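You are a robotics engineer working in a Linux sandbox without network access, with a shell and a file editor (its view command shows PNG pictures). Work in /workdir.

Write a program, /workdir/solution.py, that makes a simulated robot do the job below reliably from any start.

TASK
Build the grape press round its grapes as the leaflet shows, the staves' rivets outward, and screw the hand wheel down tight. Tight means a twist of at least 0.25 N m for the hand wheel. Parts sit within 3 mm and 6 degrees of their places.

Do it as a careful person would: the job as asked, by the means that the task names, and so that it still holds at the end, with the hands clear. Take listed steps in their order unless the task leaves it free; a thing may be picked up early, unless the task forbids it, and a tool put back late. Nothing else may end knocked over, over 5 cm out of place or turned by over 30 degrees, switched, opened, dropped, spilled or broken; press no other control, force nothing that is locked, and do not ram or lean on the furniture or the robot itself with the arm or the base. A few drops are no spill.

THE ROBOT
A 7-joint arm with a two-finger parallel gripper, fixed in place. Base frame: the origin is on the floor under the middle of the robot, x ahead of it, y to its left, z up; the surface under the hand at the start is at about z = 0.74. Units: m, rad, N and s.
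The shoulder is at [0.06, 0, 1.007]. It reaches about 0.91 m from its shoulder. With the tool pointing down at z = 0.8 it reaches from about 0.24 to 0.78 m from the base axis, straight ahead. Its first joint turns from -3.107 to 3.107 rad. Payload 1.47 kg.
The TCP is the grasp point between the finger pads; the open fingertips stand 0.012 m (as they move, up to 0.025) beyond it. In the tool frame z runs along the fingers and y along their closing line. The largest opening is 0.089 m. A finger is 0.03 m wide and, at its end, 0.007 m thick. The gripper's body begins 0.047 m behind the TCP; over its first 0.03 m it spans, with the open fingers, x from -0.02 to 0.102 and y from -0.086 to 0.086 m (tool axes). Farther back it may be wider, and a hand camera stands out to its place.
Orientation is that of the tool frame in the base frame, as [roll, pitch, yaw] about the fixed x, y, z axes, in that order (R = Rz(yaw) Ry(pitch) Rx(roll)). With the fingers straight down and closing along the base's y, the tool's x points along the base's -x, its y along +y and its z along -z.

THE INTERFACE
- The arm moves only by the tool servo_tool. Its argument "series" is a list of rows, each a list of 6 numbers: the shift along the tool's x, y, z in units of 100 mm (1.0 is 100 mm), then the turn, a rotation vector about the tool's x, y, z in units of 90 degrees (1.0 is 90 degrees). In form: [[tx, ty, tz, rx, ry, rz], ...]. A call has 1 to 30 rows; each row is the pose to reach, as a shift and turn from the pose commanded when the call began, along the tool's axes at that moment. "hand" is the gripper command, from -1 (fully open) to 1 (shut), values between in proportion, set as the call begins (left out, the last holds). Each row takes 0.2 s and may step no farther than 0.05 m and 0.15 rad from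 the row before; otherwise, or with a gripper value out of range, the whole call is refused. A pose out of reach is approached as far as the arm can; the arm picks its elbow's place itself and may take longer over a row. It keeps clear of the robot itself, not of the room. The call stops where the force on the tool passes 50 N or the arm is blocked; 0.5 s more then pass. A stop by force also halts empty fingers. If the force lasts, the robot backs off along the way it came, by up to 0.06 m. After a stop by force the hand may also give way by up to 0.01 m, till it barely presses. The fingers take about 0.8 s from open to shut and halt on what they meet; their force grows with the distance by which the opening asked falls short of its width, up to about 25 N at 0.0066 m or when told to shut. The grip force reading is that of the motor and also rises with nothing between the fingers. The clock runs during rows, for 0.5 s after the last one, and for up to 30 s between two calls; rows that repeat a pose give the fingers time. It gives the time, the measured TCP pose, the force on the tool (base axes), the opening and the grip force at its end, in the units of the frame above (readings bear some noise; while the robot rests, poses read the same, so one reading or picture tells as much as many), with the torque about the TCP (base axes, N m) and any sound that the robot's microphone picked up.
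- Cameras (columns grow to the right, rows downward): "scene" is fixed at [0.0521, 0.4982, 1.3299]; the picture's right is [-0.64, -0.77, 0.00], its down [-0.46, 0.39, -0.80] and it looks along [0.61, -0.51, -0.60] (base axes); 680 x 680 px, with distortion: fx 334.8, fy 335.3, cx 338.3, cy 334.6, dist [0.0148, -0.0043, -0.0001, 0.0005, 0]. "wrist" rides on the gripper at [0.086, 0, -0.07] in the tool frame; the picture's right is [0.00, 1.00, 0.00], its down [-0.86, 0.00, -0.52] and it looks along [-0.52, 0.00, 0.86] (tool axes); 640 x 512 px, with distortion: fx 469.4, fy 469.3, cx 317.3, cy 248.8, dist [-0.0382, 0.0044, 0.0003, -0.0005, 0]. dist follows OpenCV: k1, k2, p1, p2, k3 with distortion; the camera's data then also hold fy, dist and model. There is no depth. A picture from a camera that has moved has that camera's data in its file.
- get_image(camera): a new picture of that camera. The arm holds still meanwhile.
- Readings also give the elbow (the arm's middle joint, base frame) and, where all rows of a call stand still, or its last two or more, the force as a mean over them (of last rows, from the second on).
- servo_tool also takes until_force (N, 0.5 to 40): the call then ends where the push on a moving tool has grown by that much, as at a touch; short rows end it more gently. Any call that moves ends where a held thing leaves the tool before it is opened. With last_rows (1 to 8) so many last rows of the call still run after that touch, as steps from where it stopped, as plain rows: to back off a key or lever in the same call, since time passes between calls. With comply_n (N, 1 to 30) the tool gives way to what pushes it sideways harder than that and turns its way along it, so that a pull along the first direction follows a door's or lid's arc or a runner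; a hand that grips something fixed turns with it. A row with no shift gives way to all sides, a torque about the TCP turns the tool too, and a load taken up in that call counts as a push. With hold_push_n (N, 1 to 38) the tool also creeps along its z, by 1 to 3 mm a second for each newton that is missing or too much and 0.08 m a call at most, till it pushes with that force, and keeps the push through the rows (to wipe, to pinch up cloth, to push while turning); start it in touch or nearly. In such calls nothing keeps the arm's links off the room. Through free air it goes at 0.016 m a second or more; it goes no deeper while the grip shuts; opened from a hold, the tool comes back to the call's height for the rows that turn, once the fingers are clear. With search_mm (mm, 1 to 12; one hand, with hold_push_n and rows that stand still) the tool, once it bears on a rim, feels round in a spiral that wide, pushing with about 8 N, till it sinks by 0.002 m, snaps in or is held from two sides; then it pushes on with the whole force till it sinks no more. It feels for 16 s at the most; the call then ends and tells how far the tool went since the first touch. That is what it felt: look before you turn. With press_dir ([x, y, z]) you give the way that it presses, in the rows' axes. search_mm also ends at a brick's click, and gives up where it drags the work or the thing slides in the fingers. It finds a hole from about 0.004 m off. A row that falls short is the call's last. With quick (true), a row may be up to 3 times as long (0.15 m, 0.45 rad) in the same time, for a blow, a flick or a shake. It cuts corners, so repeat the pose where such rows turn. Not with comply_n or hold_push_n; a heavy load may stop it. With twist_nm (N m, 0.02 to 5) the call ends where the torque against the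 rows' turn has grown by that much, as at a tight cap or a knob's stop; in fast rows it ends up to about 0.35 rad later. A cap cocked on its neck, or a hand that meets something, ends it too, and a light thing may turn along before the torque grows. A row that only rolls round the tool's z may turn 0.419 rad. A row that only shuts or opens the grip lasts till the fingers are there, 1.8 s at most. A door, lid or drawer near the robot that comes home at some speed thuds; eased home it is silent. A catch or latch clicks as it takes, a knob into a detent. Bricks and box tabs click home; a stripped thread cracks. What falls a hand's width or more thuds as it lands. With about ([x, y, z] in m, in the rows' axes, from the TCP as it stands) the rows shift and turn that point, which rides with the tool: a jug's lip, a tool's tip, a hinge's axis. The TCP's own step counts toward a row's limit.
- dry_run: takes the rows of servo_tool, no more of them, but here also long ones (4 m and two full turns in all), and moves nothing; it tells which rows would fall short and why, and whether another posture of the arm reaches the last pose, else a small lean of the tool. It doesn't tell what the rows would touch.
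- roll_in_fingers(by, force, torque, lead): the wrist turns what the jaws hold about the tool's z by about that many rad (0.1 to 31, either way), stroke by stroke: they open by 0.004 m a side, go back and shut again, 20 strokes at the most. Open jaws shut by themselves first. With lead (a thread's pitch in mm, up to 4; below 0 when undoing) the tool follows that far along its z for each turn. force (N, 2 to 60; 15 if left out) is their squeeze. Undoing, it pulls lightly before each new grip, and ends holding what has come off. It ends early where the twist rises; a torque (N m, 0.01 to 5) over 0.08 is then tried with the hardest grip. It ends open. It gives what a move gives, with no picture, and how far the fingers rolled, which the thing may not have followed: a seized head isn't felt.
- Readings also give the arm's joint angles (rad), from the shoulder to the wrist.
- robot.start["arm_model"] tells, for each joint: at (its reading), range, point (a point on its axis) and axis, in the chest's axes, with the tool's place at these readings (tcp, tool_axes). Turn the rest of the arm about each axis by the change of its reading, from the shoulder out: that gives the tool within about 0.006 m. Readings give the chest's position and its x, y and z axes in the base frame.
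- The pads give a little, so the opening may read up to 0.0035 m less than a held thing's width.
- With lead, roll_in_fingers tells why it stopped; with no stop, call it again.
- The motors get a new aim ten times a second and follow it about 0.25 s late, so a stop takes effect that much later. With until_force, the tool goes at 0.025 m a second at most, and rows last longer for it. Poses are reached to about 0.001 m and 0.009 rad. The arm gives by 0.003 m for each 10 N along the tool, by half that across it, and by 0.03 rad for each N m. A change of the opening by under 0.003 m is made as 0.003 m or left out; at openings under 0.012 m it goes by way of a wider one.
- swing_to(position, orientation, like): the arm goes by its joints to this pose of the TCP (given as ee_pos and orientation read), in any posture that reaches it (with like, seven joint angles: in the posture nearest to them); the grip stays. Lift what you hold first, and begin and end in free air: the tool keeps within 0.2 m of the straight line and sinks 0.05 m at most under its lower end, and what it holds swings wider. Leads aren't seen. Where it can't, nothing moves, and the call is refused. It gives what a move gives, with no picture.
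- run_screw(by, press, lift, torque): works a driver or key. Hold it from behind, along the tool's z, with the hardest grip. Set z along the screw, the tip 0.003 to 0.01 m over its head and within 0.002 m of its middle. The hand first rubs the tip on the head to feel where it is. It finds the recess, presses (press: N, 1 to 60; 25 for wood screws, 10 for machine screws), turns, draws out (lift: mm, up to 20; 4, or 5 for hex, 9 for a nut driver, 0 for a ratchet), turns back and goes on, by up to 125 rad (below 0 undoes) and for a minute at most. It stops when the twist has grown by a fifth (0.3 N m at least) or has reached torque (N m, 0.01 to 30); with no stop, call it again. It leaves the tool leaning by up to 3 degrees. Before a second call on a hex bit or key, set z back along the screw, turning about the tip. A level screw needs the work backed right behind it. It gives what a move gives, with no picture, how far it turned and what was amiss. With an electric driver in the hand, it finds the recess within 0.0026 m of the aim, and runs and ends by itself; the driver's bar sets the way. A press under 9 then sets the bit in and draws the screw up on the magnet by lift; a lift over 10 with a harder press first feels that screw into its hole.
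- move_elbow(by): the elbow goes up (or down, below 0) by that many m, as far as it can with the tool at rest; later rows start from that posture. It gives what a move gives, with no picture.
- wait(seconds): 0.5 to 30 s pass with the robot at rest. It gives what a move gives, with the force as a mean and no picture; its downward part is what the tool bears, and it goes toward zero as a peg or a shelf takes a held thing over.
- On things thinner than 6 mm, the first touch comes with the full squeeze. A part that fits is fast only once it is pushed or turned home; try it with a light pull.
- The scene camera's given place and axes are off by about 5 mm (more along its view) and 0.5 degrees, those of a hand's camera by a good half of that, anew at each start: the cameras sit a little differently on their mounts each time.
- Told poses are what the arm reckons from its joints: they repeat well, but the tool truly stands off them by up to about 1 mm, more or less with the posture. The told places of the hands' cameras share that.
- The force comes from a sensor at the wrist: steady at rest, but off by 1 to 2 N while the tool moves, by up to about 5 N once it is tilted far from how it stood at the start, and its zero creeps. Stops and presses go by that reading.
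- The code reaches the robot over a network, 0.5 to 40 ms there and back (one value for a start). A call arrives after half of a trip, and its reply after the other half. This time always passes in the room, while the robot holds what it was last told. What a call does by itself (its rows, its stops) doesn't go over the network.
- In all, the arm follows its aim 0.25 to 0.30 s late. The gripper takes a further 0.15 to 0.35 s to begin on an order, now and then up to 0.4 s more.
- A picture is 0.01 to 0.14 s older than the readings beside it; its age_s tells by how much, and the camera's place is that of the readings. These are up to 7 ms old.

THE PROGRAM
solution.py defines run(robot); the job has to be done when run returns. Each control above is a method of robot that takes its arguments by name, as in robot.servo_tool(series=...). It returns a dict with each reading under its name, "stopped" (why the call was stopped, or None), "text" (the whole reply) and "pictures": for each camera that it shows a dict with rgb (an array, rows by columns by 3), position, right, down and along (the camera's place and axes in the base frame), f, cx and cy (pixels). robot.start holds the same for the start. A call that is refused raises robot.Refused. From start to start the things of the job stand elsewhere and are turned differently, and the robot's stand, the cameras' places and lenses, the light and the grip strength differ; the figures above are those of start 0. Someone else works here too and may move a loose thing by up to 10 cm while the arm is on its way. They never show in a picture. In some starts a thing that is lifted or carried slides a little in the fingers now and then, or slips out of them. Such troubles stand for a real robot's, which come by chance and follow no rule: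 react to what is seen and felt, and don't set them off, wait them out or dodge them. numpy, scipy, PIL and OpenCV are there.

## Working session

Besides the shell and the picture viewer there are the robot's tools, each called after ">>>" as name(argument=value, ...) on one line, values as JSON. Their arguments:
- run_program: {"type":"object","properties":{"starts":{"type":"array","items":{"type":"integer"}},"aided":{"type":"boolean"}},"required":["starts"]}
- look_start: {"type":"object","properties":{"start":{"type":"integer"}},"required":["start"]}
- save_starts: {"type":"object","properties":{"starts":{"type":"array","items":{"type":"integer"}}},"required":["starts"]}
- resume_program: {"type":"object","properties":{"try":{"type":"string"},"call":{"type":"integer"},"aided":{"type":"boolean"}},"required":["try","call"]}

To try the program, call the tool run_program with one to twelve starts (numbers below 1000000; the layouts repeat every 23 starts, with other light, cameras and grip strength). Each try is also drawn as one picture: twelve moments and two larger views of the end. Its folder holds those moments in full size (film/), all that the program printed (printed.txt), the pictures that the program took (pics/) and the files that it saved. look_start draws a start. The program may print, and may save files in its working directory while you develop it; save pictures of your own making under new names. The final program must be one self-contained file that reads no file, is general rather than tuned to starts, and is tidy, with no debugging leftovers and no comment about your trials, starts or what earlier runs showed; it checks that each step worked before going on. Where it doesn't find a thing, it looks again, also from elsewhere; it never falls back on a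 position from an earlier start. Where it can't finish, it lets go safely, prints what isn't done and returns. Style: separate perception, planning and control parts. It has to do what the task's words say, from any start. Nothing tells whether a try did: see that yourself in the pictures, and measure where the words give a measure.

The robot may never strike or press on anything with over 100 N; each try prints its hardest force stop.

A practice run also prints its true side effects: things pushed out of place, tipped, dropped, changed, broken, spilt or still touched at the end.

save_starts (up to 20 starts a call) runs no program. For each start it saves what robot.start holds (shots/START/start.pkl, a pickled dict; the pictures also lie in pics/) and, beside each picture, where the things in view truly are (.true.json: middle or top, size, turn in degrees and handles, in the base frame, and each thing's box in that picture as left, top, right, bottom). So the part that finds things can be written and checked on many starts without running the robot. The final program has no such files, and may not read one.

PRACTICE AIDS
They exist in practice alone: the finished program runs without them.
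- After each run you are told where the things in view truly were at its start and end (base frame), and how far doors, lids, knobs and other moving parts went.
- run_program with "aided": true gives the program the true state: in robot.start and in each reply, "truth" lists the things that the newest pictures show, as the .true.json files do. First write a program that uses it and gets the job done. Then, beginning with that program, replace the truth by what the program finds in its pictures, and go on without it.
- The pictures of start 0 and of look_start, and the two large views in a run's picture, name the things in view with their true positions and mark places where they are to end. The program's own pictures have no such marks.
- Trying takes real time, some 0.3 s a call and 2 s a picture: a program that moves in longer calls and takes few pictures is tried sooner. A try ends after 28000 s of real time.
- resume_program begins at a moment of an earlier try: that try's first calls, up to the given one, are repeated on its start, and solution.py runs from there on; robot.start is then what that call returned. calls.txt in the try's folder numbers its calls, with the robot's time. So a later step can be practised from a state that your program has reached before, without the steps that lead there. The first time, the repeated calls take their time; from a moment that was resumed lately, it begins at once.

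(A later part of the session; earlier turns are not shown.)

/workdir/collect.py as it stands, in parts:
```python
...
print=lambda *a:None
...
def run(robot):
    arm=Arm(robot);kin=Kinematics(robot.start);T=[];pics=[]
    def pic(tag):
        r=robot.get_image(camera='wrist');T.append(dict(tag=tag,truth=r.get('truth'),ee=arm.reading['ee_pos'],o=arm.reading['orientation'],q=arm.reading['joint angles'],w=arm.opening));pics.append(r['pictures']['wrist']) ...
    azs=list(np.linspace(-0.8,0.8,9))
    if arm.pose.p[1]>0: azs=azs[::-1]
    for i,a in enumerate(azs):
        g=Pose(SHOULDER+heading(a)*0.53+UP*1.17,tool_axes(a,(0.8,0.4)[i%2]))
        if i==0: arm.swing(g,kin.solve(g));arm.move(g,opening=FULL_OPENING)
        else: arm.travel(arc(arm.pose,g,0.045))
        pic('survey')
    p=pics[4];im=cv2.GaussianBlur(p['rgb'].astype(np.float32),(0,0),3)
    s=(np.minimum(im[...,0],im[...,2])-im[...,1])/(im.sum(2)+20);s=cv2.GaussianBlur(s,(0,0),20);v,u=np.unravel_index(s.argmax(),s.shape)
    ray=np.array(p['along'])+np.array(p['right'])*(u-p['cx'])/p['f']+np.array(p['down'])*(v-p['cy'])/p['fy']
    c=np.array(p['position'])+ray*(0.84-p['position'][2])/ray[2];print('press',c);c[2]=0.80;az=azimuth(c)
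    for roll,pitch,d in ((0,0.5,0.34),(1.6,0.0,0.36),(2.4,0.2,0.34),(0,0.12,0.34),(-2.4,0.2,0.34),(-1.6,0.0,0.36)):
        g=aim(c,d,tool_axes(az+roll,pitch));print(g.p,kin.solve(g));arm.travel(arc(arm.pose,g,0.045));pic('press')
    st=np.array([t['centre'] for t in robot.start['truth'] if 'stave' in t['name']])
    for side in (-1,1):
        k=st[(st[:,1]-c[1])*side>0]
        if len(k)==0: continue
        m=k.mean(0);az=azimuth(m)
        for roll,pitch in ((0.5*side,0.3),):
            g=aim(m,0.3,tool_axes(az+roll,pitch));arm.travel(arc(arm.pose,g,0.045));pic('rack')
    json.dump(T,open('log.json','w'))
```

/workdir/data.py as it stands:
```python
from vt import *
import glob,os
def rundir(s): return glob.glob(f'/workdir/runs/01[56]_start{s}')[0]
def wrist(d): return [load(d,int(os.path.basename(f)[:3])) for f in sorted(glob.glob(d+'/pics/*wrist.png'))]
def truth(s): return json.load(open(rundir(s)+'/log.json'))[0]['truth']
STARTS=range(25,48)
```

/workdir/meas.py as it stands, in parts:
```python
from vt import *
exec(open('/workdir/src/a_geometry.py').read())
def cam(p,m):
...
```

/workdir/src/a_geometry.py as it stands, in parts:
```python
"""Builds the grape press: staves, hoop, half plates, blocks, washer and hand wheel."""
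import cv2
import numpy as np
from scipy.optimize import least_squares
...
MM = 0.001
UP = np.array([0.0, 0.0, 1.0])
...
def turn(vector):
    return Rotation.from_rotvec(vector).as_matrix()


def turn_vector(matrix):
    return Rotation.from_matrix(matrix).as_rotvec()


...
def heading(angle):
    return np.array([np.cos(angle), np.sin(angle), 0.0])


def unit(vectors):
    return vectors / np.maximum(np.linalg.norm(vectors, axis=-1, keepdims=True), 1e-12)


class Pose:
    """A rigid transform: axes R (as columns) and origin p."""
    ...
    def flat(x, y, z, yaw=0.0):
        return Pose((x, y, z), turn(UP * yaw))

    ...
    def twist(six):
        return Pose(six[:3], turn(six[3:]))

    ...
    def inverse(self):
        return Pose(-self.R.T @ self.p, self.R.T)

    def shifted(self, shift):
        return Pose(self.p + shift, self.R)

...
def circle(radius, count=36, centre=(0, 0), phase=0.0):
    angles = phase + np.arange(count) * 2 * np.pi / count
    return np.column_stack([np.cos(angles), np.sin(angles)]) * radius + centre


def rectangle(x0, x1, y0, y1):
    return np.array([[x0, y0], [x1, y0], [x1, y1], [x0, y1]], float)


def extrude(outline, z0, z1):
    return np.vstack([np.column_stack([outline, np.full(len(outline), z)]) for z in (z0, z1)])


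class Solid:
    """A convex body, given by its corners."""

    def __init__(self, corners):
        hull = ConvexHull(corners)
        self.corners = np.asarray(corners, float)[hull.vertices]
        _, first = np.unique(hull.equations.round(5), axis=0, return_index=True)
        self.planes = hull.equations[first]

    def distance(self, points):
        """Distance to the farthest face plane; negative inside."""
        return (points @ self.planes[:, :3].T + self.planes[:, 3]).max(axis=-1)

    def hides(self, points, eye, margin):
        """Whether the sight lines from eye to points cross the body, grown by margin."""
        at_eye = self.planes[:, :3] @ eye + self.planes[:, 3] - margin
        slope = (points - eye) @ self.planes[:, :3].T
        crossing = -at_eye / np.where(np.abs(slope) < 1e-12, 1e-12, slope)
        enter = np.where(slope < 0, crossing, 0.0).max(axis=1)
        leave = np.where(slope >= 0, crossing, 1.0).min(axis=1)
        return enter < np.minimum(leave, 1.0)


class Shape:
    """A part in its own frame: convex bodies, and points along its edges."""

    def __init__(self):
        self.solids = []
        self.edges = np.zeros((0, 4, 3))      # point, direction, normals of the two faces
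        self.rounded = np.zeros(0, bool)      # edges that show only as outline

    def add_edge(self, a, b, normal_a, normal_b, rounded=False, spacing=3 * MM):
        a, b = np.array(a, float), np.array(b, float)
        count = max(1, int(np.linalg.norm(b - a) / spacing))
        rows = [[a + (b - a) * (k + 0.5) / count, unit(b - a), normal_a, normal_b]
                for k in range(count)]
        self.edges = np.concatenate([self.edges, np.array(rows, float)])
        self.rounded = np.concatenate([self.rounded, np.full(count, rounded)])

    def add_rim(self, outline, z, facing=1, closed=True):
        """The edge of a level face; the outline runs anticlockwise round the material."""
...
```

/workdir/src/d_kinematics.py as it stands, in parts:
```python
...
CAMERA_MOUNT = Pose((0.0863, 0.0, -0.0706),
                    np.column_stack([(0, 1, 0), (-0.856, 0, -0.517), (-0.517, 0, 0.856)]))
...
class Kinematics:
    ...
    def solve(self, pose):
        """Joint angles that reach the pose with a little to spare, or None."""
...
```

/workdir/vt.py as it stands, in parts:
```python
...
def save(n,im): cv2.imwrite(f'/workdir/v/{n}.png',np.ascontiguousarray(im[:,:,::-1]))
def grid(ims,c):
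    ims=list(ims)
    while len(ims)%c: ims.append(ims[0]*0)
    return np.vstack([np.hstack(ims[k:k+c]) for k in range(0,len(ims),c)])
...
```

View /workdir/v/a.png

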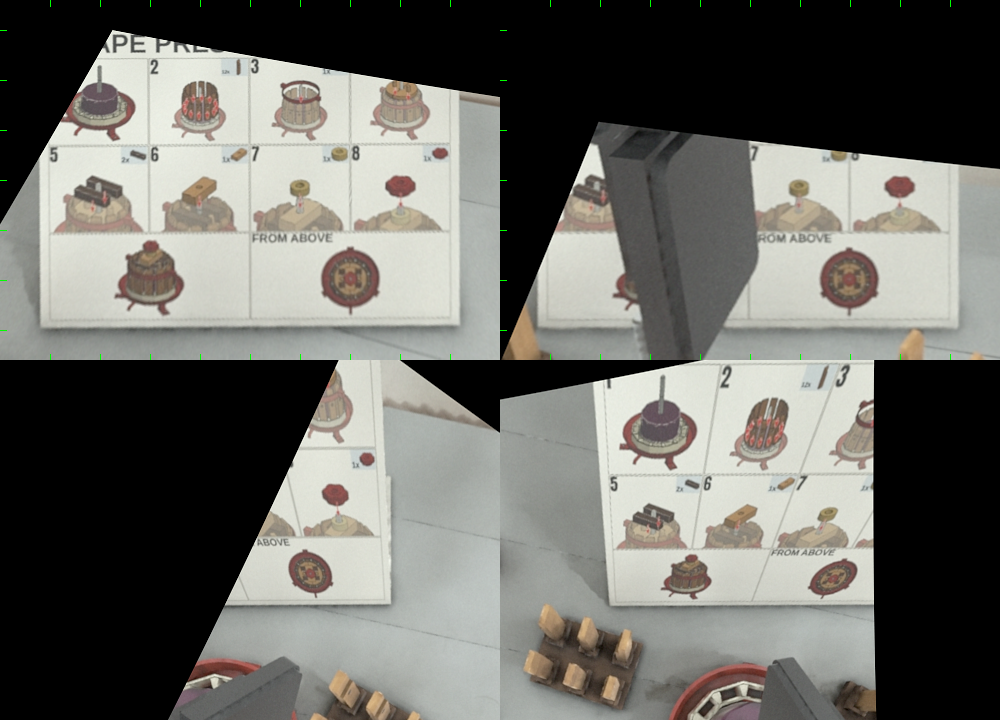

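```bash
cd /workdir; python3 - <<'E'
s=open('src/a_geometry.py').read()
i=s.index('class Solid:')
s=s[:i]+'''class Solid:
    """A convex body, given by its corners."""

    def __init__(self, corners, colour=None):
        hull = ConvexHull(corners)
        _, first = np.unique(hull.equations.round(5), axis=0, return_index=True)
        self.corners = np.asarray(corners, float)[hull.vertices]
        self.planes = hull.equations[first]
        self.colour = colour

    def distance(self, points):
        """Distance to the farthest face plane; negative inside."""
        return (points @ self.planes[:, :3].T + self.planes[:, 3]).max(axis=-1)

    def hides(self, points, eye, margin):
        """Whether the sight lines from eye to points cross the body, grown by margin."""
        at_eye = self.planes[:, :3] @ eye + self.planes[:, 3] - margin
        slope = (points - eye) @ self.planes[:, :3].T
        crossing = -at_eye / np.where(np.abs(slope) < 1e-12, 1e-12, slope)
        enter = np.where(slope < 0, crossing, 0.0).max(axis=1)
        leave = np.where(slope >= 0, crossing, 1.0).min(axis=1)
        return enter < np.minimum(leave, 1.0)


class Shape:
    """A thing in its own frame: coloured convex bodies, and points along its edges.

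    Its measures are given in millimetres and kept in metres. What is added takes the colour
    that is set at the time, and covers what was added before when seen from above."""

    def __init__(self, colour=None):
        self.colour = colour
        self.solids = []
        self.edges = np.zeros((0, 4, 3))      # point, direction, normals of the two faces
        self.edge_colours = np.zeros(0, object)

    def add_edge(self, a, b, normal_a, normal_b):
        a, b = np.array(a) * MM, np.array(b) * MM
        count = max(1, int(np.linalg.norm(b - a) / (3 * MM)))
        rows = [[a + (b - a) * (k + 0.5) / count, unit(b - a), normal_a, normal_b]
                for k in range(count)]
        self.edges = np.concatenate([self.edges, np.array(rows, float)])
        self.edge_colours = np.append(self.edge_colours, [self.colour] * count)

    def add_rim(self, outline, z, facing=1):
        """The edge of a level face; the outline runs anticlockwise round the material."""
        for a, b in zip(outline, np.roll(outline, -1, axis=0)):
            self.add_edge([*a, z], [*b, z], UP * facing, unit(np.cross([*(b - a), 0], UP)))

    def add_walls(self, outline, z0, z1):
        """The two rims of an upright wall and the edges between them."""
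        self.add_rim(outline, z1)
        self.add_rim(outline, z0, facing=-1)
        steps = np.roll(outline, -1, axis=0) - outline
        normals = unit(np.column_stack([steps[:, 1], -steps[:, 0], np.zeros(len(steps))]))
        for k, corner in enumerate(outline):
            if np.cross(normals[k - 1], normals[k])[2] > 0:
                self.add_edge([*corner, z0], [*corner, z1], normals[k - 1], normals[k])

    def add_hull(self, *corners):
        self.solids.append(Solid(np.vstack(corners) * MM, self.colour))

    def add_body(self, outline, z0, z1):
        self.add_hull(level(outline, z0), level(outline, z1))

    def add_prism(self, outline, z0, z1):
        self.add_body(outline, z0, z1)
        self.add_walls(outline, z0, z1)

    def add_shape(self, other, pose):
        edges = other.edges @ pose.R.T
        edges[:, 0] += pose.p
        self.edges = np.concatenate([self.edges, edges])
        self.edge_colours = np.append(self.edge_colours, other.edge_colours)
        self.solids += [Solid(pose(solid.corners), solid.colour) for solid in other.solids]

    @cached_property
    def corners(self):
        return np.vstack([solid.corners for solid in self.solids])

    @cached_property
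    def middle(self):
        return (self.corners.min(axis=0) + self.corners.max(axis=0)) / 2

    @cached_property
    def radius(self):
        return float(np.linalg.norm(self.corners - self.middle, axis=1).max())

    def hides(self, points, eye, margin):
        return np.any([solid.hides(points, eye, margin) for solid in self.solids], axis=0)

    def distance(self, points):
        return np.min([solid.distance(points) for solid in self.solids], axis=0)
'''
s=s.replace('''def extrude(outline, z0, z1):
    return np.vstack([np.column_stack([outline, np.full(len(outline), z)]) for z in (z0, z1)])
''','''def turned(outline, angle):
    return outline @ turn(UP * angle)[:2, :2].T


def level(outline, z):
    return np.column_stack([outline, np.full(len(outline), z)])
''').replace('''import cv2
import numpy''','''from functools import cached_property, lru_cache

import cv2
import numpy''')
open('src/a_geometry.py','w').write(s)
E
cat > src/b_parts.py <<'E'


# ======================================================================================
# The parts, their places in the leaflet, and the gripper
# ======================================================================================

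TABLE = 0.74
FULL_OPENING = 88.7 * MM
RING_TOP = 58.8 * MM
SPINDLE_TOP = 198 * MM
SOCKETS = [Pose((*heading(k * np.pi / 6)[:2] * 69 * MM, 36 * MM), turn(UP * k * np.pi / 6))
           for k in range(12)]
RACK_SLOTS = [Pose((x * MM, y * MM, 12 * MM)) for y in (-29, 29) for x in (-50, 0, 50)]


def press_shape():
    """The base with its grapes; the spout points along -x."""
    shape = Shape("red")
    for angle in (0, 2 * np.pi / 3, -2 * np.pi / 3):
        shape.add_body(turned(rectangle(85, 118, -12, 12), angle), 0, 5)
    shape.add_body(rectangle(-135, -100, -5, 5), 20, 35)
    shape.add_hull(level(circle(95), 20), level(circle(108), 40), level(circle(108), 50.6))
    shape.add_rim(circle(108.1, 120), 50.6)
    shape.colour = "ivory"
    ring = circle(81 / np.cos(np.pi / 12), 12, phase=np.pi / 12)
    shape.add_body(ring, 40, 58.8)
    shape.add_rim(ring, 58.8)
    shape.colour = "purple"
    shape.add_body(circle(55, 18), 58.8, 105.5)
    shape.colour = "steel"
    shape.add_body(circle(6, 12), 105.5, 198)
    return shape


def stave_shape():
    """The rivet is on the +x side, under the shoulder."""
    shape = Shape("oak")
    neck, top = rectangle(-7, 2.5, -13, 13), rectangle(-7, -1.5, -10, 10)
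    shape.add_prism(rectangle(-7, 7, -13, 13), 0, 80)
    shape.add_hull(level(neck, 78), level(neck, 101), level(top, 110))
    shape.add_rim(top, 110)
    for x, y in neck:
        shape.add_edge((x, y, 81), (x, y, 101), (np.sign(x), 0, 0), (0, np.sign(y), 0))
    return shape


def rack_shape(slots=()):
    """A rack with staves in the given slots."""
    shape = Shape("dark wood")
    shape.add_prism(rectangle(-72, 72, -51.5, 51.5), 0, 12)
    for slot in RACK_SLOTS:
        shape.add_body(rectangle(-12.5, 12.5, -18.5, 18.5) + slot.p[:2] / MM, 12, 27)
    for slot in slots:
        shape.add_shape(STAVE.shape, slot)
    return shape


def leaflet_shape():
    """A board that leans back along +x, with the patches of its printed pictures."""
    def on_board(outline, depth):
        across, up = outline.T
        return np.column_stack([up * 0.5 + depth * 0.866, -across, up * 0.866 - depth * 0.5])

    shape = Shape("paper")
    board = rectangle(-210, 210, 0, 300)
    shape.add_body(rectangle(0, 190, -210, 210), 0, 4)
    shape.add_hull(on_board(board, 0), on_board(board, 4))
    shape.colour = "print"
    patches = [circle(28, 12, (x, 50)) for x in (-100, 100)]
    for x in (-150, -50, 50, 150):
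        patches += [rectangle(x - 33, x + 33, 100, 127), circle(26, 12, (x, 220))]
    for patch in patches:
        shape.add_hull(on_board(patch, 0), on_board(patch, 1))
    return shape


def hoop_shape():
    """The lugs lie along x."""
    shape = Shape("red")
    outer, inner = circle(77.7, 24), circle(73.7, 24)
    for k in range(24):
        shape.add_body(np.vstack([outer[[k - 1, k]], inner[[k - 1, k]]]), 0, 16)
    for z, facing in ((16, 1), (0, -1)):
        shape.add_rim(circle(77.5, 96), z, facing)
        shape.add_rim(circle(73.5, 96)[::-1], z, facing)
    for angle in (0, np.pi):
        shape.add_prism(turned(rectangle(76, 96, -7, 7), angle), 0, 16)
    return shape


def plate_shape():
    """The straight edge lies along y, the knob on +x."""
    shape = Shape("pale wood")
    angles = np.linspace(-1.55, 1.55, 31)
    bow = np.column_stack([np.cos(angles), np.sin(angles)]) * 59.5
    notch = np.array([[1.2, 8.4], [8.6, 8.4], [8.6, -8.4], [1.2, -8.4]])
    shape.add_body(np.vstack([bow[16:], notch[:2]])[2:], 0, 16)
    shape.add_body(np.vstack([bow[:15], notch[2:]])[np.r_[:13, 15, 16]], 0, 16)
    shape.add_body(np.vstack([bow[2:-2], notch[1:3]]), 0, 16)
    shape.add_walls(np.vstack([bow, notch]), 0, 16)
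    shape.add_body(circle(8, 12, (32, 0)), 16, 37)
    return shape


def plain_shape(colour, outline, height, hole=0):
    shape = Shape(colour)
    shape.add_prism(outline, 0, height)
    if hole:
        shape.add_rim(circle(hole, 16)[::-1], height)
        shape.add_rim(circle(hole, 16)[::-1], 0, facing=-1)
    return shape


def wheel_shape():
    shape = Shape("red")
    lobes = circle(1, 48) * (25.2 + 2 * np.cos(np.arange(48) * np.pi / 4))[:, None]
    shape.add_body(circle(24.2, 24), 0, 20.5)
    shape.add_rim(lobes, 20.5)
    shape.add_rim(lobes, 0, facing=-1)
    shape.add_body(circle(12, 12), 20.5, 24.5)
    shape.add_rim(circle(6.4, 16)[::-1], 24.5)
    return shape


class Kind:
    """A sort of thing. It looks the same after each of `folds` turns about its z axis."""

    def __init__(self, name, shape, folds, colours=None):
        self.name, self.shape, self.folds = name, shape, folds
        self.colours = colours or [shape.colour]


PRESS = Kind("press", press_shape(), 1, ["red", "purple"])
LEAFLET = Kind("leaflet", leaflet_shape(), 1, ["print"])
STAVE = Kind("stave", stave_shape(), 1)
RACK = Kind("rack", rack_shape(), 2)
HOOP = Kind("hoop", hoop_shape(), 2)
PLATE = Kind("half plate", plate_shape(), 1)
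BLOCK = Kind("dark block", plain_shape("dark wood", rectangle(-44, 44, -12, 12), 24), 2)
BRIDGE = Kind("cross block", plain_shape("pale wood", rectangle(-42, 42, -18, 18), 22, 7.5), 2)
WASHER = Kind("washer", plain_shape("brass", circle(17.2, 32), 15, 6.8), 32)
WHEEL = Kind("hand wheel", wheel_shape(), 6)


class Thing:
    """One thing in the room."""

    def __init__(self, kind, pose):
        self.kind, self.pose = kind, pose

    @property
    def shape(self):
        return self.kind.shape

    @property
    def middle(self):
        return self.pose(self.shape.middle)


def fingertip(opening):
    """How far the fingertips stand beyond the TCP; the fingers swing on links."""
    return np.sqrt((55 * MM) ** 2 - (opening / 2 - 9 * MM) ** 2) - 30 * MM


@lru_cache(maxsize=None)
def finger_shape(opening_mm):
    """Both fingers in the tool frame."""
    shape, half, tip = Shape(), opening_mm / 2, fingertip(opening_mm * MM) / MM
    for side in (-1, 1):
        def section(thickness, z):
            return level(rectangle(-15, 15, side * half, side * (half + thickness)), z)
        shape.add_hull(section(7, tip), section(7, tip - 20))
        shape.add_hull(section(7, tip - 12), section(14, tip - 22), section(20, tip - 38),
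                       section(20, tip - 61))
    return shape
E
cat > src/c_perception.py <<'E'


# ======================================================================================
# Perception: pictures
# ======================================================================================

# Each colour as ranges of hue (degrees), saturation and log brightness against the bare table.
COLOURS = {
    "purple": ((14, 60), (0.15, 9), (-9, 9)),
    "red": ((-18, 12), (0.25, 9), (-9, 9)),
    "dark wood": ((-45, -20), (0.13, 0.47), (-9, 0.1)),
    "oak": ((-62, -41), (0.22, 9), (-9, 9)),
    "pale wood": ((-66, -42), (0.18, 0.62), (-9, 9)),
    "brass": ((-100, -66), (0.2, 9), (-9, 9)),
    "ivory": ((-999, 999), (-1, 0.2), (-0.7, 9)),
    "print": ((-999, 999), (0.16, 9), (-9, 9)),
}


def within(values, limits, softness):
    """1 well inside the limits, 0 well outside, a ramp between."""
    return np.clip(np.minimum(values - limits[0], limits[1] - values) / softness + 0.5, 0, 1)


def table_colour(pictures):
    """The colour of the bare table, which fills most of the pictures."""
    pixels = np.vstack([cv2.resize(picture["rgb"], (80, 64), interpolation=cv2.INTER_AREA)[:38]
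                        for picture in pictures]).reshape(-1, 3).astype(float)
    return np.median(pixels[np.ptp(np.log(pixels + 5), axis=1) < 0.25], axis=0)


def fill_hull(image, pixels, value):
    hull = cv2.convexHull(np.round(np.clip(pixels, -2000, 2000) * 8).astype(np.int32))
    cv2.fillConvexPoly(image, hull, value, shift=3)


class View:
    """A picture of the wrist camera, free of distortion and colour cast."""

    def __init__(self, picture, white, mount, tool, opening):
        self.lens = np.array([[picture["f"], 0, picture["cx"]],
                              [0, picture["fy"], picture["cy"]], [0, 0, 1.0]])
        axes = np.column_stack([picture["right"], picture["down"], picture["along"]])
        self.told = Pose(picture["position"], turn(turn_vector(axes)))
        self.camera = self.told * mount
        self.tool = tool
        self.fingers = finger_shape(round(opening / MM))
        self.size = np.array(picture["rgb"].shape[1::-1])
        maps = cv2.initUndistortRectifyMap(self.lens, np.array(picture["dist"], float), None,
                                           self.lens, tuple(self.size.tolist()), cv2.CV_32FC1)
        rgb = (picture["rgb"] / white).astype(np.float32)
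        self.rgb = cv2.remap(rgb, *maps, cv2.INTER_CUBIC, borderMode=cv2.BORDER_REPLICATE)
        self.shares = {}

    @cached_property
    def tones(self):
        """Hue, saturation and log brightness of each pixel."""
        red, green, blue = cv2.split(np.log(cv2.GaussianBlur(self.rgb, (0, 0), 1).clip(0) + 0.03))
        return (np.degrees(np.arctan2(blue - green, red - green)),
                np.hypot(blue - green, red - green), green)

    @cached_property
    def contrast(self):
        """Brightness and two colour differences, for finding edges."""
        mixing = np.array([[0.3, 0.6, 0.1], [1.5, -1.5, 0], [0, -1.5, 1.5]], np.float32)
        return cv2.GaussianBlur(self.rgb @ mixing.T, (0, 0), 0.6)

    def share(self, colour):
        """How well each pixel matches the colour, from 0 to 1."""
        if colour not in self.shares:
            ramps = map(within, self.tones, COLOURS[colour], (8, 0.08, 0.3))
            self.shares[colour] = np.prod(list(ramps), axis=0).astype(np.float32)
        return self.shares[colour]

    def project(self, points, camera=None):
        seen = (camera or self.camera).inverse()(points) @ self.lens.T
        return seen[:, :2] / np.maximum(seen[:, 2:], 5 * MM)

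    def frames(self, points, border=4):
        pixels = self.project(points)
        return np.all((pixels > border) & (pixels < self.size - border), axis=1)

    def uncovered(self, things):
        """1 where the picture shows neither the fingers nor one of the things."""
        mask = np.ones(self.size[::-1], np.uint8)
        for shape, pose in [(self.fingers, self.tool)] + [(t.shape, t.pose) for t in things]:
            for solid in shape.solids:
                fill_hull(mask, self.project(pose(solid.corners)), 0)
        return cv2.erode(mask, np.ones((5, 5), np.uint8)).astype(np.float32)

    def from_above(self, image, corner, cell, size):
        """The image laid on the level plane through corner; columns run along x, rows along y."""
        plane = np.column_stack([(cell, 0, 0), (0, cell, 0), corner - self.camera.p])
        return cv2.warpPerspective(image, self.lens @ self.camera.R.T @ plane, tuple(size),
                                   flags=cv2.INTER_LINEAR | cv2.WARP_INVERSE_MAP)


# ======================================================================================
# Perception: finding a thing by its coloured silhouette
# ======================================================================================

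class Finder:
    """Looks for things in some views, leaving out what the known things cover."""

    def __init__(self, views, known):
        self.views = views
        self.masks = [view.uncovered(known) for view in views]

    def near(self, kind, guess, reach, swings):
        """The best score and pose within reach of a guess, turned by one of the swings."""
        shape, middle = kind.shape, guess(kind.shape.middle)
        cell = max(1.5 * MM, shape.radius / 45, reach / 25)
        steps = int(reach / cell)
        poses = [Pose(middle) * Pose(R=turn(UP * swing)) * Pose(-middle) * guess
                 for swing in swings]
        votes = np.zeros((2, len(poses), 2 * steps + 1, 2 * steps + 1))
        for view, mask in zip(self.views, self.masks):
            if view.frames(middle[None], -(shape.radius + reach) * 500)[0]:
                votes += self.votes(view, mask, kind, poses, middle, cell, steps)
        scores = votes[0] / (votes[1] + 0.15)
        best, row, column = np.unravel_index(scores.argmax(), scores.shape)
        shift = np.array([column - steps, row - steps, 0]) * cell
        return float(scores.max()), poses[best].shifted(shift)

    @staticmethod
    def votes(view, mask, kind, poses, middle, cell, steps):
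        """For each pose and shift: the colours' agreement, and the share that is in sight."""
        eye, solids = view.camera.p, kind.shape.solids
        rays = np.array([pose(kind.shape.corners) for pose in poses]) - eye
        if rays[..., 2].max() > -0.05:
            return 0
        shadows = (eye + rays * ((middle[2] - eye[2]) / rays[..., 2:]))[..., :2]
        low = shadows.min(axis=(0, 1)) - 4 * cell
        size = ((shadows.max(axis=(0, 1)) - low) / cell).astype(int) + 5
        patch = (np.r_[low - steps * cell, middle[2]], cell, (size + 2 * steps).tolist())
        sight = view.from_above(mask, *patch)
        signs = {colour: view.from_above(view.share(colour), *patch) * 2 * sight - sight
                 for colour in kind.colours}
        votes = np.zeros((2, len(poses), 2 * steps + 1, 2 * steps + 1))
        cuts = np.cumsum([len(solid.corners) for solid in solids])
        for k, shadow in enumerate((shadows - low) / cell):
            labels = np.zeros(size[::-1], np.uint8)
            for solid, corners in zip(solids, np.split(shadow, cuts)):
                fill_hull(labels, corners, (kind.colours + [solid.colour]).index(solid.colour) + 1)
            for label, colour in enumerate(kind.colours, 1):
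                inside = (labels == label).astype(np.float32)
                around = cv2.dilate(inside, np.ones((7, 7), np.uint8)) - inside
                inside, around = inside / (inside.sum() + 1), around / (around.sum() + 1)
                votes[0, k] += cv2.matchTemplate(signs[colour], inside - around, cv2.TM_CCORR)
                votes[1, k] += cv2.matchTemplate(sight, inside + around, cv2.TM_CCORR)
        return votes

    def coloured_spots(self, kind, tile):
        """The middles of those tiles of the table that show something of the kind's colour."""
        corner, cell = np.array([0.15, -0.85, TABLE + kind.shape.middle[2]]), 5 * MM
        patch = (corner, cell, (170, 340))
        colour, sight = np.sum([[view.from_above(view.share(kind.colours[-1]) * mask, *patch),
                                 view.from_above(mask, *patch)]
                                for view, mask in zip(self.views, self.masks)], axis=0)
        stride = round(tile / cell)
        area = cv2.boxFilter(np.float32(colour > 0.6 * sight + 0.1), -1, (stride, stride),
                             normalize=False) * cell ** 2
        area = cv2.dilate(area, np.ones((round(kind.shape.radius / cell),) * 2, np.uint8))
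        return [corner + np.array([column, row, 0]) * stride * cell
                for row, column in np.argwhere(area[::stride, ::stride] > (14 * MM) ** 2)]

    def anywhere(self, kind, tile=0.12):
        """The best score and pose of a thing that stands somewhere on the table."""
        swings = np.arange(0, 2 * np.pi / kind.folds - 0.01, np.pi / 12)
        rough = [self.near(kind, Pose((*(spot - kind.shape.middle)[:2], TABLE)), tile * 0.6, swings)
                 for spot in self.coloured_spots(kind, tile)]
        rough.sort(key=lambda found: -found[0])
        fine = [self.near(kind, pose, 20 * MM, np.linspace(-0.25, 0.25, 11)) for _, pose in rough[:4]]
        return max(fine, key=lambda found: found[0], default=(0.0, None))


# ======================================================================================
# Perception: fitting a thing's edges
# ======================================================================================

def unhidden_edges(view, shape, pose, others):
    """The indices of the shape's edge points that nothing stands before."""
    points, eye = pose(shape.edges[:, 0]), view.camera.p
    index = np.flatnonzero(view.frames(points))
    covers = [(shape, pose, -0.4 * MM), (view.fingers, view.tool, 1 * MM)]
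    for cover, place, margin in covers + [(t.shape, t.pose, 0.3 * MM) for t in others]:
        local = place.inverse()
        index = index[~cover.hides(local(points[index]), local(eye), margin)]
    return index


def match_edges(view, camera, shape, pose, index, reach):
    """Where the picture shows the edge points: indices, pixels, normals and weights."""
    points, along, face_a, face_b = (shape.edges[index] @ pose.R.T).transpose(1, 0, 2)
    points = points + pose.p
    sight = unit(camera.p - points)
    facing_a, facing_b = np.sum(face_a * sight, axis=1), np.sum(face_b * sight, axis=1)
    crease = np.minimum(facing_a, facing_b) > 0
    a_first = np.where(crease, face_a[:, 2] > face_b[:, 2], facing_a > facing_b)[:, None]
    outward = np.where(a_first, 1, -1) * (face_b - face_a)
    pixels = view.project(points, camera)
    tangents = unit(view.project(points + along * 1e-4, camera) - pixels)
    normals = tangents[:, ::-1] * (1, -1)
    beyond = np.where(a_first, face_a, face_b)
    outward = outward - beyond * np.sum(outward * beyond, axis=1, keepdims=True)
    normals *= np.sign(np.sum(normals * (view.project(points + outward * 1e-4, camera) - pixels),
                              axis=1, keepdims=True))
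    offsets = np.arange(-reach - 2.5, reach + 2.6, 0.5)
    lines = pixels[:, None] + offsets[:, None] * normals[:, None]

    def profile(image):
        return np.mean([cv2.remap(image, np.float32(lines + side * tangents[:, None]), None,
                                  cv2.INTER_LINEAR) for side in (-1.5, 0, 1.5)], axis=0)

    share = np.zeros(lines.shape[:2])
    for colour in set(shape.edge_colours[index]):
        chosen = shape.edge_colours[index] == colour
        share[chosen] = profile(view.share(colour))[chosen]
    contrast = profile(view.contrast)
    change = contrast[:, 5:-3] - contrast[:, 3:-5]
    strength = np.linalg.norm(change, axis=2)
    inner, outer = share[:, :-10], share[:, 10:]
    sharp = (np.abs(face_a[:, 2] - face_b[:, 2]) > 0.5)[:, None]
    fitting = np.where(crease[:, None], sharp * (change[:, 1:-1, 0] < 0) * (0.5 + outer / 2),
                       1 - 0.85 * outer) * inner
    before, at, after = strength[:, :-2], strength[:, 1:-1], strength[:, 2:]
    offsets = offsets[5:-5]
    merit = fitting * np.sqrt(at) * (at >= after) * (at > before)
    best = np.arange(len(index)), np.argmax(merit * np.exp(-(offsets / reach) ** 2 / 2), axis=1)
    bend = np.minimum(before[best] - 2 * at[best] + after[best], -1e-6)
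    found = offsets[best[1]] + np.clip((before[best] - after[best]) / bend / 4, -0.5, 0.5)
    weights = np.clip(merit[best] / 0.3 - 0.15, 0, 1) * (np.maximum(facing_a, facing_b) > 0.05)
    return index, pixels + normals * found[:, None], normals, weights


def fit_edges(views, shape, others, model, spreads, reaches):
    """Fits the parameters of model(x) -> (thing's pose, correction of the camera).

    They start at 0 with the given spreads. Returns them, and the share of edges that fit."""
    x = np.zeros(len(spreads))
    indices = [unhidden_edges(view, shape, model(x)[0], others) for view in views]
    shown = [(view, index) for view, index in zip(views, indices) if len(index)]
    if not shown:
        return x, 0.0

    def misses(x):
        pose, correction = model(x)
        return np.concatenate([
            np.sum((view.project(pose(shape.edges[index, 0]), view.camera * correction) - pixels)
                   * normals, axis=1) for (view, _), (index, pixels, normals, _) in zip(shown, matches)])

    for reach in reaches:
        pose, correction = model(x)
        matches = [match_edges(view, view.camera * correction, shape, pose, index, reach)
                   for view, index in shown]
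        weights = np.concatenate([match[3] for match in matches])
        miss = misses(x)
        slopes = np.column_stack([(misses(x + step) - miss) / 0.01
                                  for step in np.diag(spreads) * 0.01])
        start, scaled = x / spreads, x / spreads
        for _ in range(6):
            rest = miss + slopes @ (scaled - start)
            trust = 0.25 * weights / (1 + (rest / max(0.7, reach / 4)) ** 2)
            scaled = scaled - np.linalg.solve(slopes.T * trust @ slopes + np.eye(len(x)),
                                              slopes.T @ (trust * rest) + scaled)
        x = scaled * spreads
    return x, float(np.sum(weights * (np.abs(misses(x)) < 1.2)) / max(np.sum(weights > 0), 20))


def nudged(pose, pivot, six):
    """The pose, shifted and turned about a pivot along the base's axes."""
    return Pose(pivot) * Pose.twist(six) * Pose(-pivot) * pose


def refine(views, thing, others, spread=(5 * MM, 5 * MM, 0, 0, 0, 0.1), reaches=(8, 5, 3, 2)):
    """The thing's pose by its edges, and how well they fit."""
    def model(x):
        return nudged(thing.pose, thing.middle, x), Pose()

    x, fit = fit_edges(views, thing.shape, others, model, np.array(spread) + 1e-9, reaches)
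    return model(x)[0], fit


def calibrate(views, press, others):
    """The press's pose and the camera's true seat, from views all round the press."""
    def model(x):
        return press.pose * Pose.flat(x[0], x[1], 0, x[2]), Pose.twist(x[3:])

    spreads = np.array([10 * MM, 10 * MM, 0.1] + [3 * MM] * 3 + [0.01] * 3)
    x, fit = fit_edges(views, press.shape, others, model, spreads, (14, 10, 7, 5, 3, 2, 2))
    return *model(x), fit
E
cat > off.py <<'E'
from data import *
import time,pickle
for f in ('a_geometry','b_parts','c_perception','d_kinematics'): exec(compile(open(f'/workdir/src/{f}.py').read(),f,'exec'))
def mkview(p,white,mount=Pose(),opening=0.0887):
    told=Pose(p['position'],turn(turn_vector(np.column_stack([p['right'],p['down'],p['along']]))))
    return View(p,white,mount,told*Pose(CAMERA_MOUNT.p,turn(turn_vector(CAMERA_MOUNT.R))).inverse(),opening)
def draw(view,things,zoom=1,mask=False):
    im=np.ascontiguousarray(np.clip(view.rgb*150,0,255).astype(np.uint8))
    if zoom!=1: im=cv2.resize(im,None,fx=zoom,fy=zoom,interpolation=cv2.INTER_CUBIC)
    for t in things:
        if len(t.shape.edges):
            i=unhidden_edges(view,t.shape,t.pose,[o for o in things if o is not t]);P=t.pose(t.shape.edges[i,0])
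        else: P=t.pose(t.shape.corners)
        for u in (view.project(P)+.5)*zoom-.5: cv2.circle(im,tuple(np.clip(u,-9,9999).round().astype(int).tolist()),1 if zoom>1 or not len(t.shape.edges) else 0,(0,255,0),-1)
    return im
def fmt(p): return f'({p.p[0]*1000:.1f},{p.p[1]*1000:.1f},{(p.p[2]-TABLE)*1000:.1f},{np.degrees(p.yaw):.1f})'
E
python3 - <<'E'
from off import *
s=40
P=wrist(rundir(s))[1:];white=table_colour(P[:9]);V=[mkview(p,white) for p in P]
t=time.time();sc,pose=Finder(V[:9],[]).anywhere(PRESS);print(sc,fmt(pose),time.time()-t)
press=Thing(PRESS,pose);t=time.time()
press.pose,mount,fit=calibrate(V[9:15],press,[]);print(fmt(press.pose),mount.p*1000,turn_vector(mount.R)*1000,fit,time.time()-t)
V=[mkview(p,white,mount) for p in P];known=[press]
FULL=Kind('rack',rack_shape(RACK_SLOTS),1,['dark wood','oak'])
for kind in (LEAFLET,FULL,FULL,HOOP,PLATE,PLATE,BRIDGE,BLOCK,BLOCK,WHEEL,WASHER):
    t=time.time();sc,pose=Finder(V[:9],known).anywhere(kind);th=Thing(kind,pose);t1=time.time()-t
    if kind is not LEAFLET: th.pose,fit=refine(V[:9],th,known)
    known.append(th);print(kind.name,round(sc,2),fmt(pose),fmt(th.pose),round(fit,2),round(t1,1),round(time.time()-t-t1,1))
save('a',grid([draw(V[i],known) for i in (1,4,5,7,9,15)],3))
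E
```

```text
0.8038472934145094 (597.3,4.3,0.0,0.0) 3.9606869220733643
(599.1,0.3,0.0,-0.1) [2.2751 2.2587 0.4739] [4.6457 1.43   2.0041] 0.9233978762735694 0.1312558650970459
leaflet 0.41 (910.8,662.7,0.0,-152.9) (910.8,662.7,0.0,-152.9) 0.92 14.7 0.0
rack 0.67 (630.0,-224.1,-0.0,-102.1) (629.8,-224.6,0.0,-101.7) 0.65 11.5 0.1
rack 0.66 (621.9,175.3,-0.0,117.1) (622.2,175.5,0.0,118.4) 0.61 8.8 0.1
hoop 0.84 (709.7,444.1,0.0,110.7) (709.1,443.3,0.0,110.4) 0.85 1.3 0.0
half plate 0.9 (425.0,153.8,0.0,-20.7) (425.4,153.7,0.0,-20.2) 0.81 2.3 0.0
half plate 0.9 (447.6,-253.3,-0.0,-69.3) (447.7,-252.9,-0.0,-69.8) 0.78 1.6 0.1
cross block 0.86 (568.1,-481.4,-0.0,167.9) (568.7,-481.8,-0.0,166.8) 0.88 0.2 0.0
dark block 0.87 (763.0,-251.4,0.0,35.7) (762.3,-251.4,-0.0,34.6) 0.69 0.5 0.0
dark block 0.84 (418.8,-56.1,0.0,125.7) (419.0,-56.6,0.0,127.0) 0.79 0.5 0.0
hand wheel 0.83 (692.4,6.1,0.0,-14.3) (689.9,4.9,0.0,-17.3) 0.74 0.2 0.0
washer 0.6 (382.7,335.6,0.0,14.3) (383.7,336.3,0.0,14.3) 0.61 0.1 0.0
```

View /workdir/v/a.png

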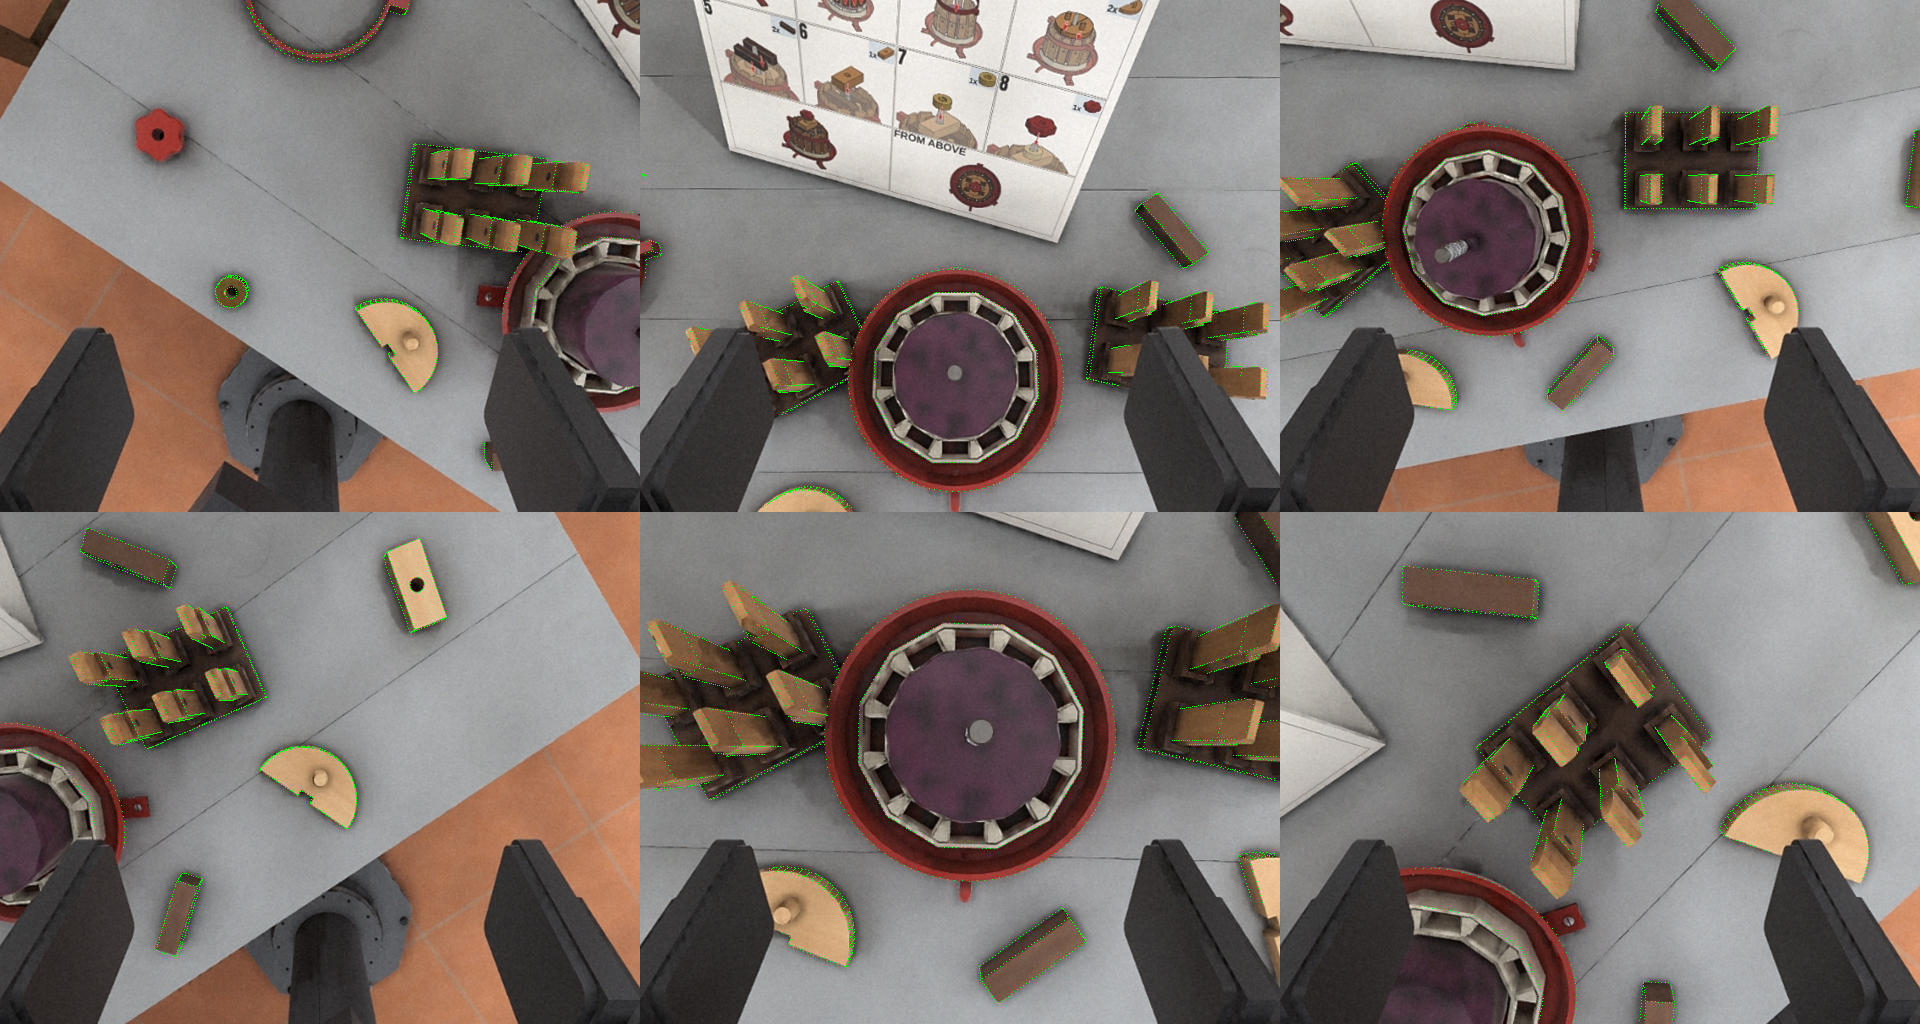

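```bash
cd /workdir; python3 - <<'E'
from off import *
ims=[]
for s in (26,32,35,38,40,43,30,33):
    P=wrist(rundir(s))[1:];white=table_colour(P[:9]);v=mkview(P[4],white)
    h,sat,l=v.tones
    ims.append(cv2.resize(np.clip(np.dstack([sat*np.cos(np.radians(h))*2000+128,sat*0+128,-sat*np.sin(np.radians(h))*2000+128]),0,255).astype(np.uint8),(320,256),interpolation=cv2.INTER_NEAREST))
    r=(slice(60,130),slice(250,400));k=sat[r]<0.15
    print(s,np.percentile(h[r][k],[10,50,90]).round(),np.percentile(sat[r][k],[10,50,90]).round(3),np.median(l[r][k]).round(2))
save('a',grid(ims,4))
E
```

```text
26 [-70. -64. -37.] [0.032 0.037 0.084] 0.21
32 [-55. -45. -33.] [0.035 0.043 0.063] 0.21
35 [-62. -48. -34.] [0.035 0.042 0.052] 0.27
38 [-67. -52. -23.] [0.022 0.027 0.076] 0.26
40 [-66. -53. -37.] [0.022 0.027 0.037] 0.44
43 [-73. -61. -44.] [0.035 0.042 0.071] 0.17
30 [-52. -48. -34.] [0.031 0.046 0.052] 0.3
33 [-58. -54. -49.] [0.048 0.052 0.058] 0.23
```

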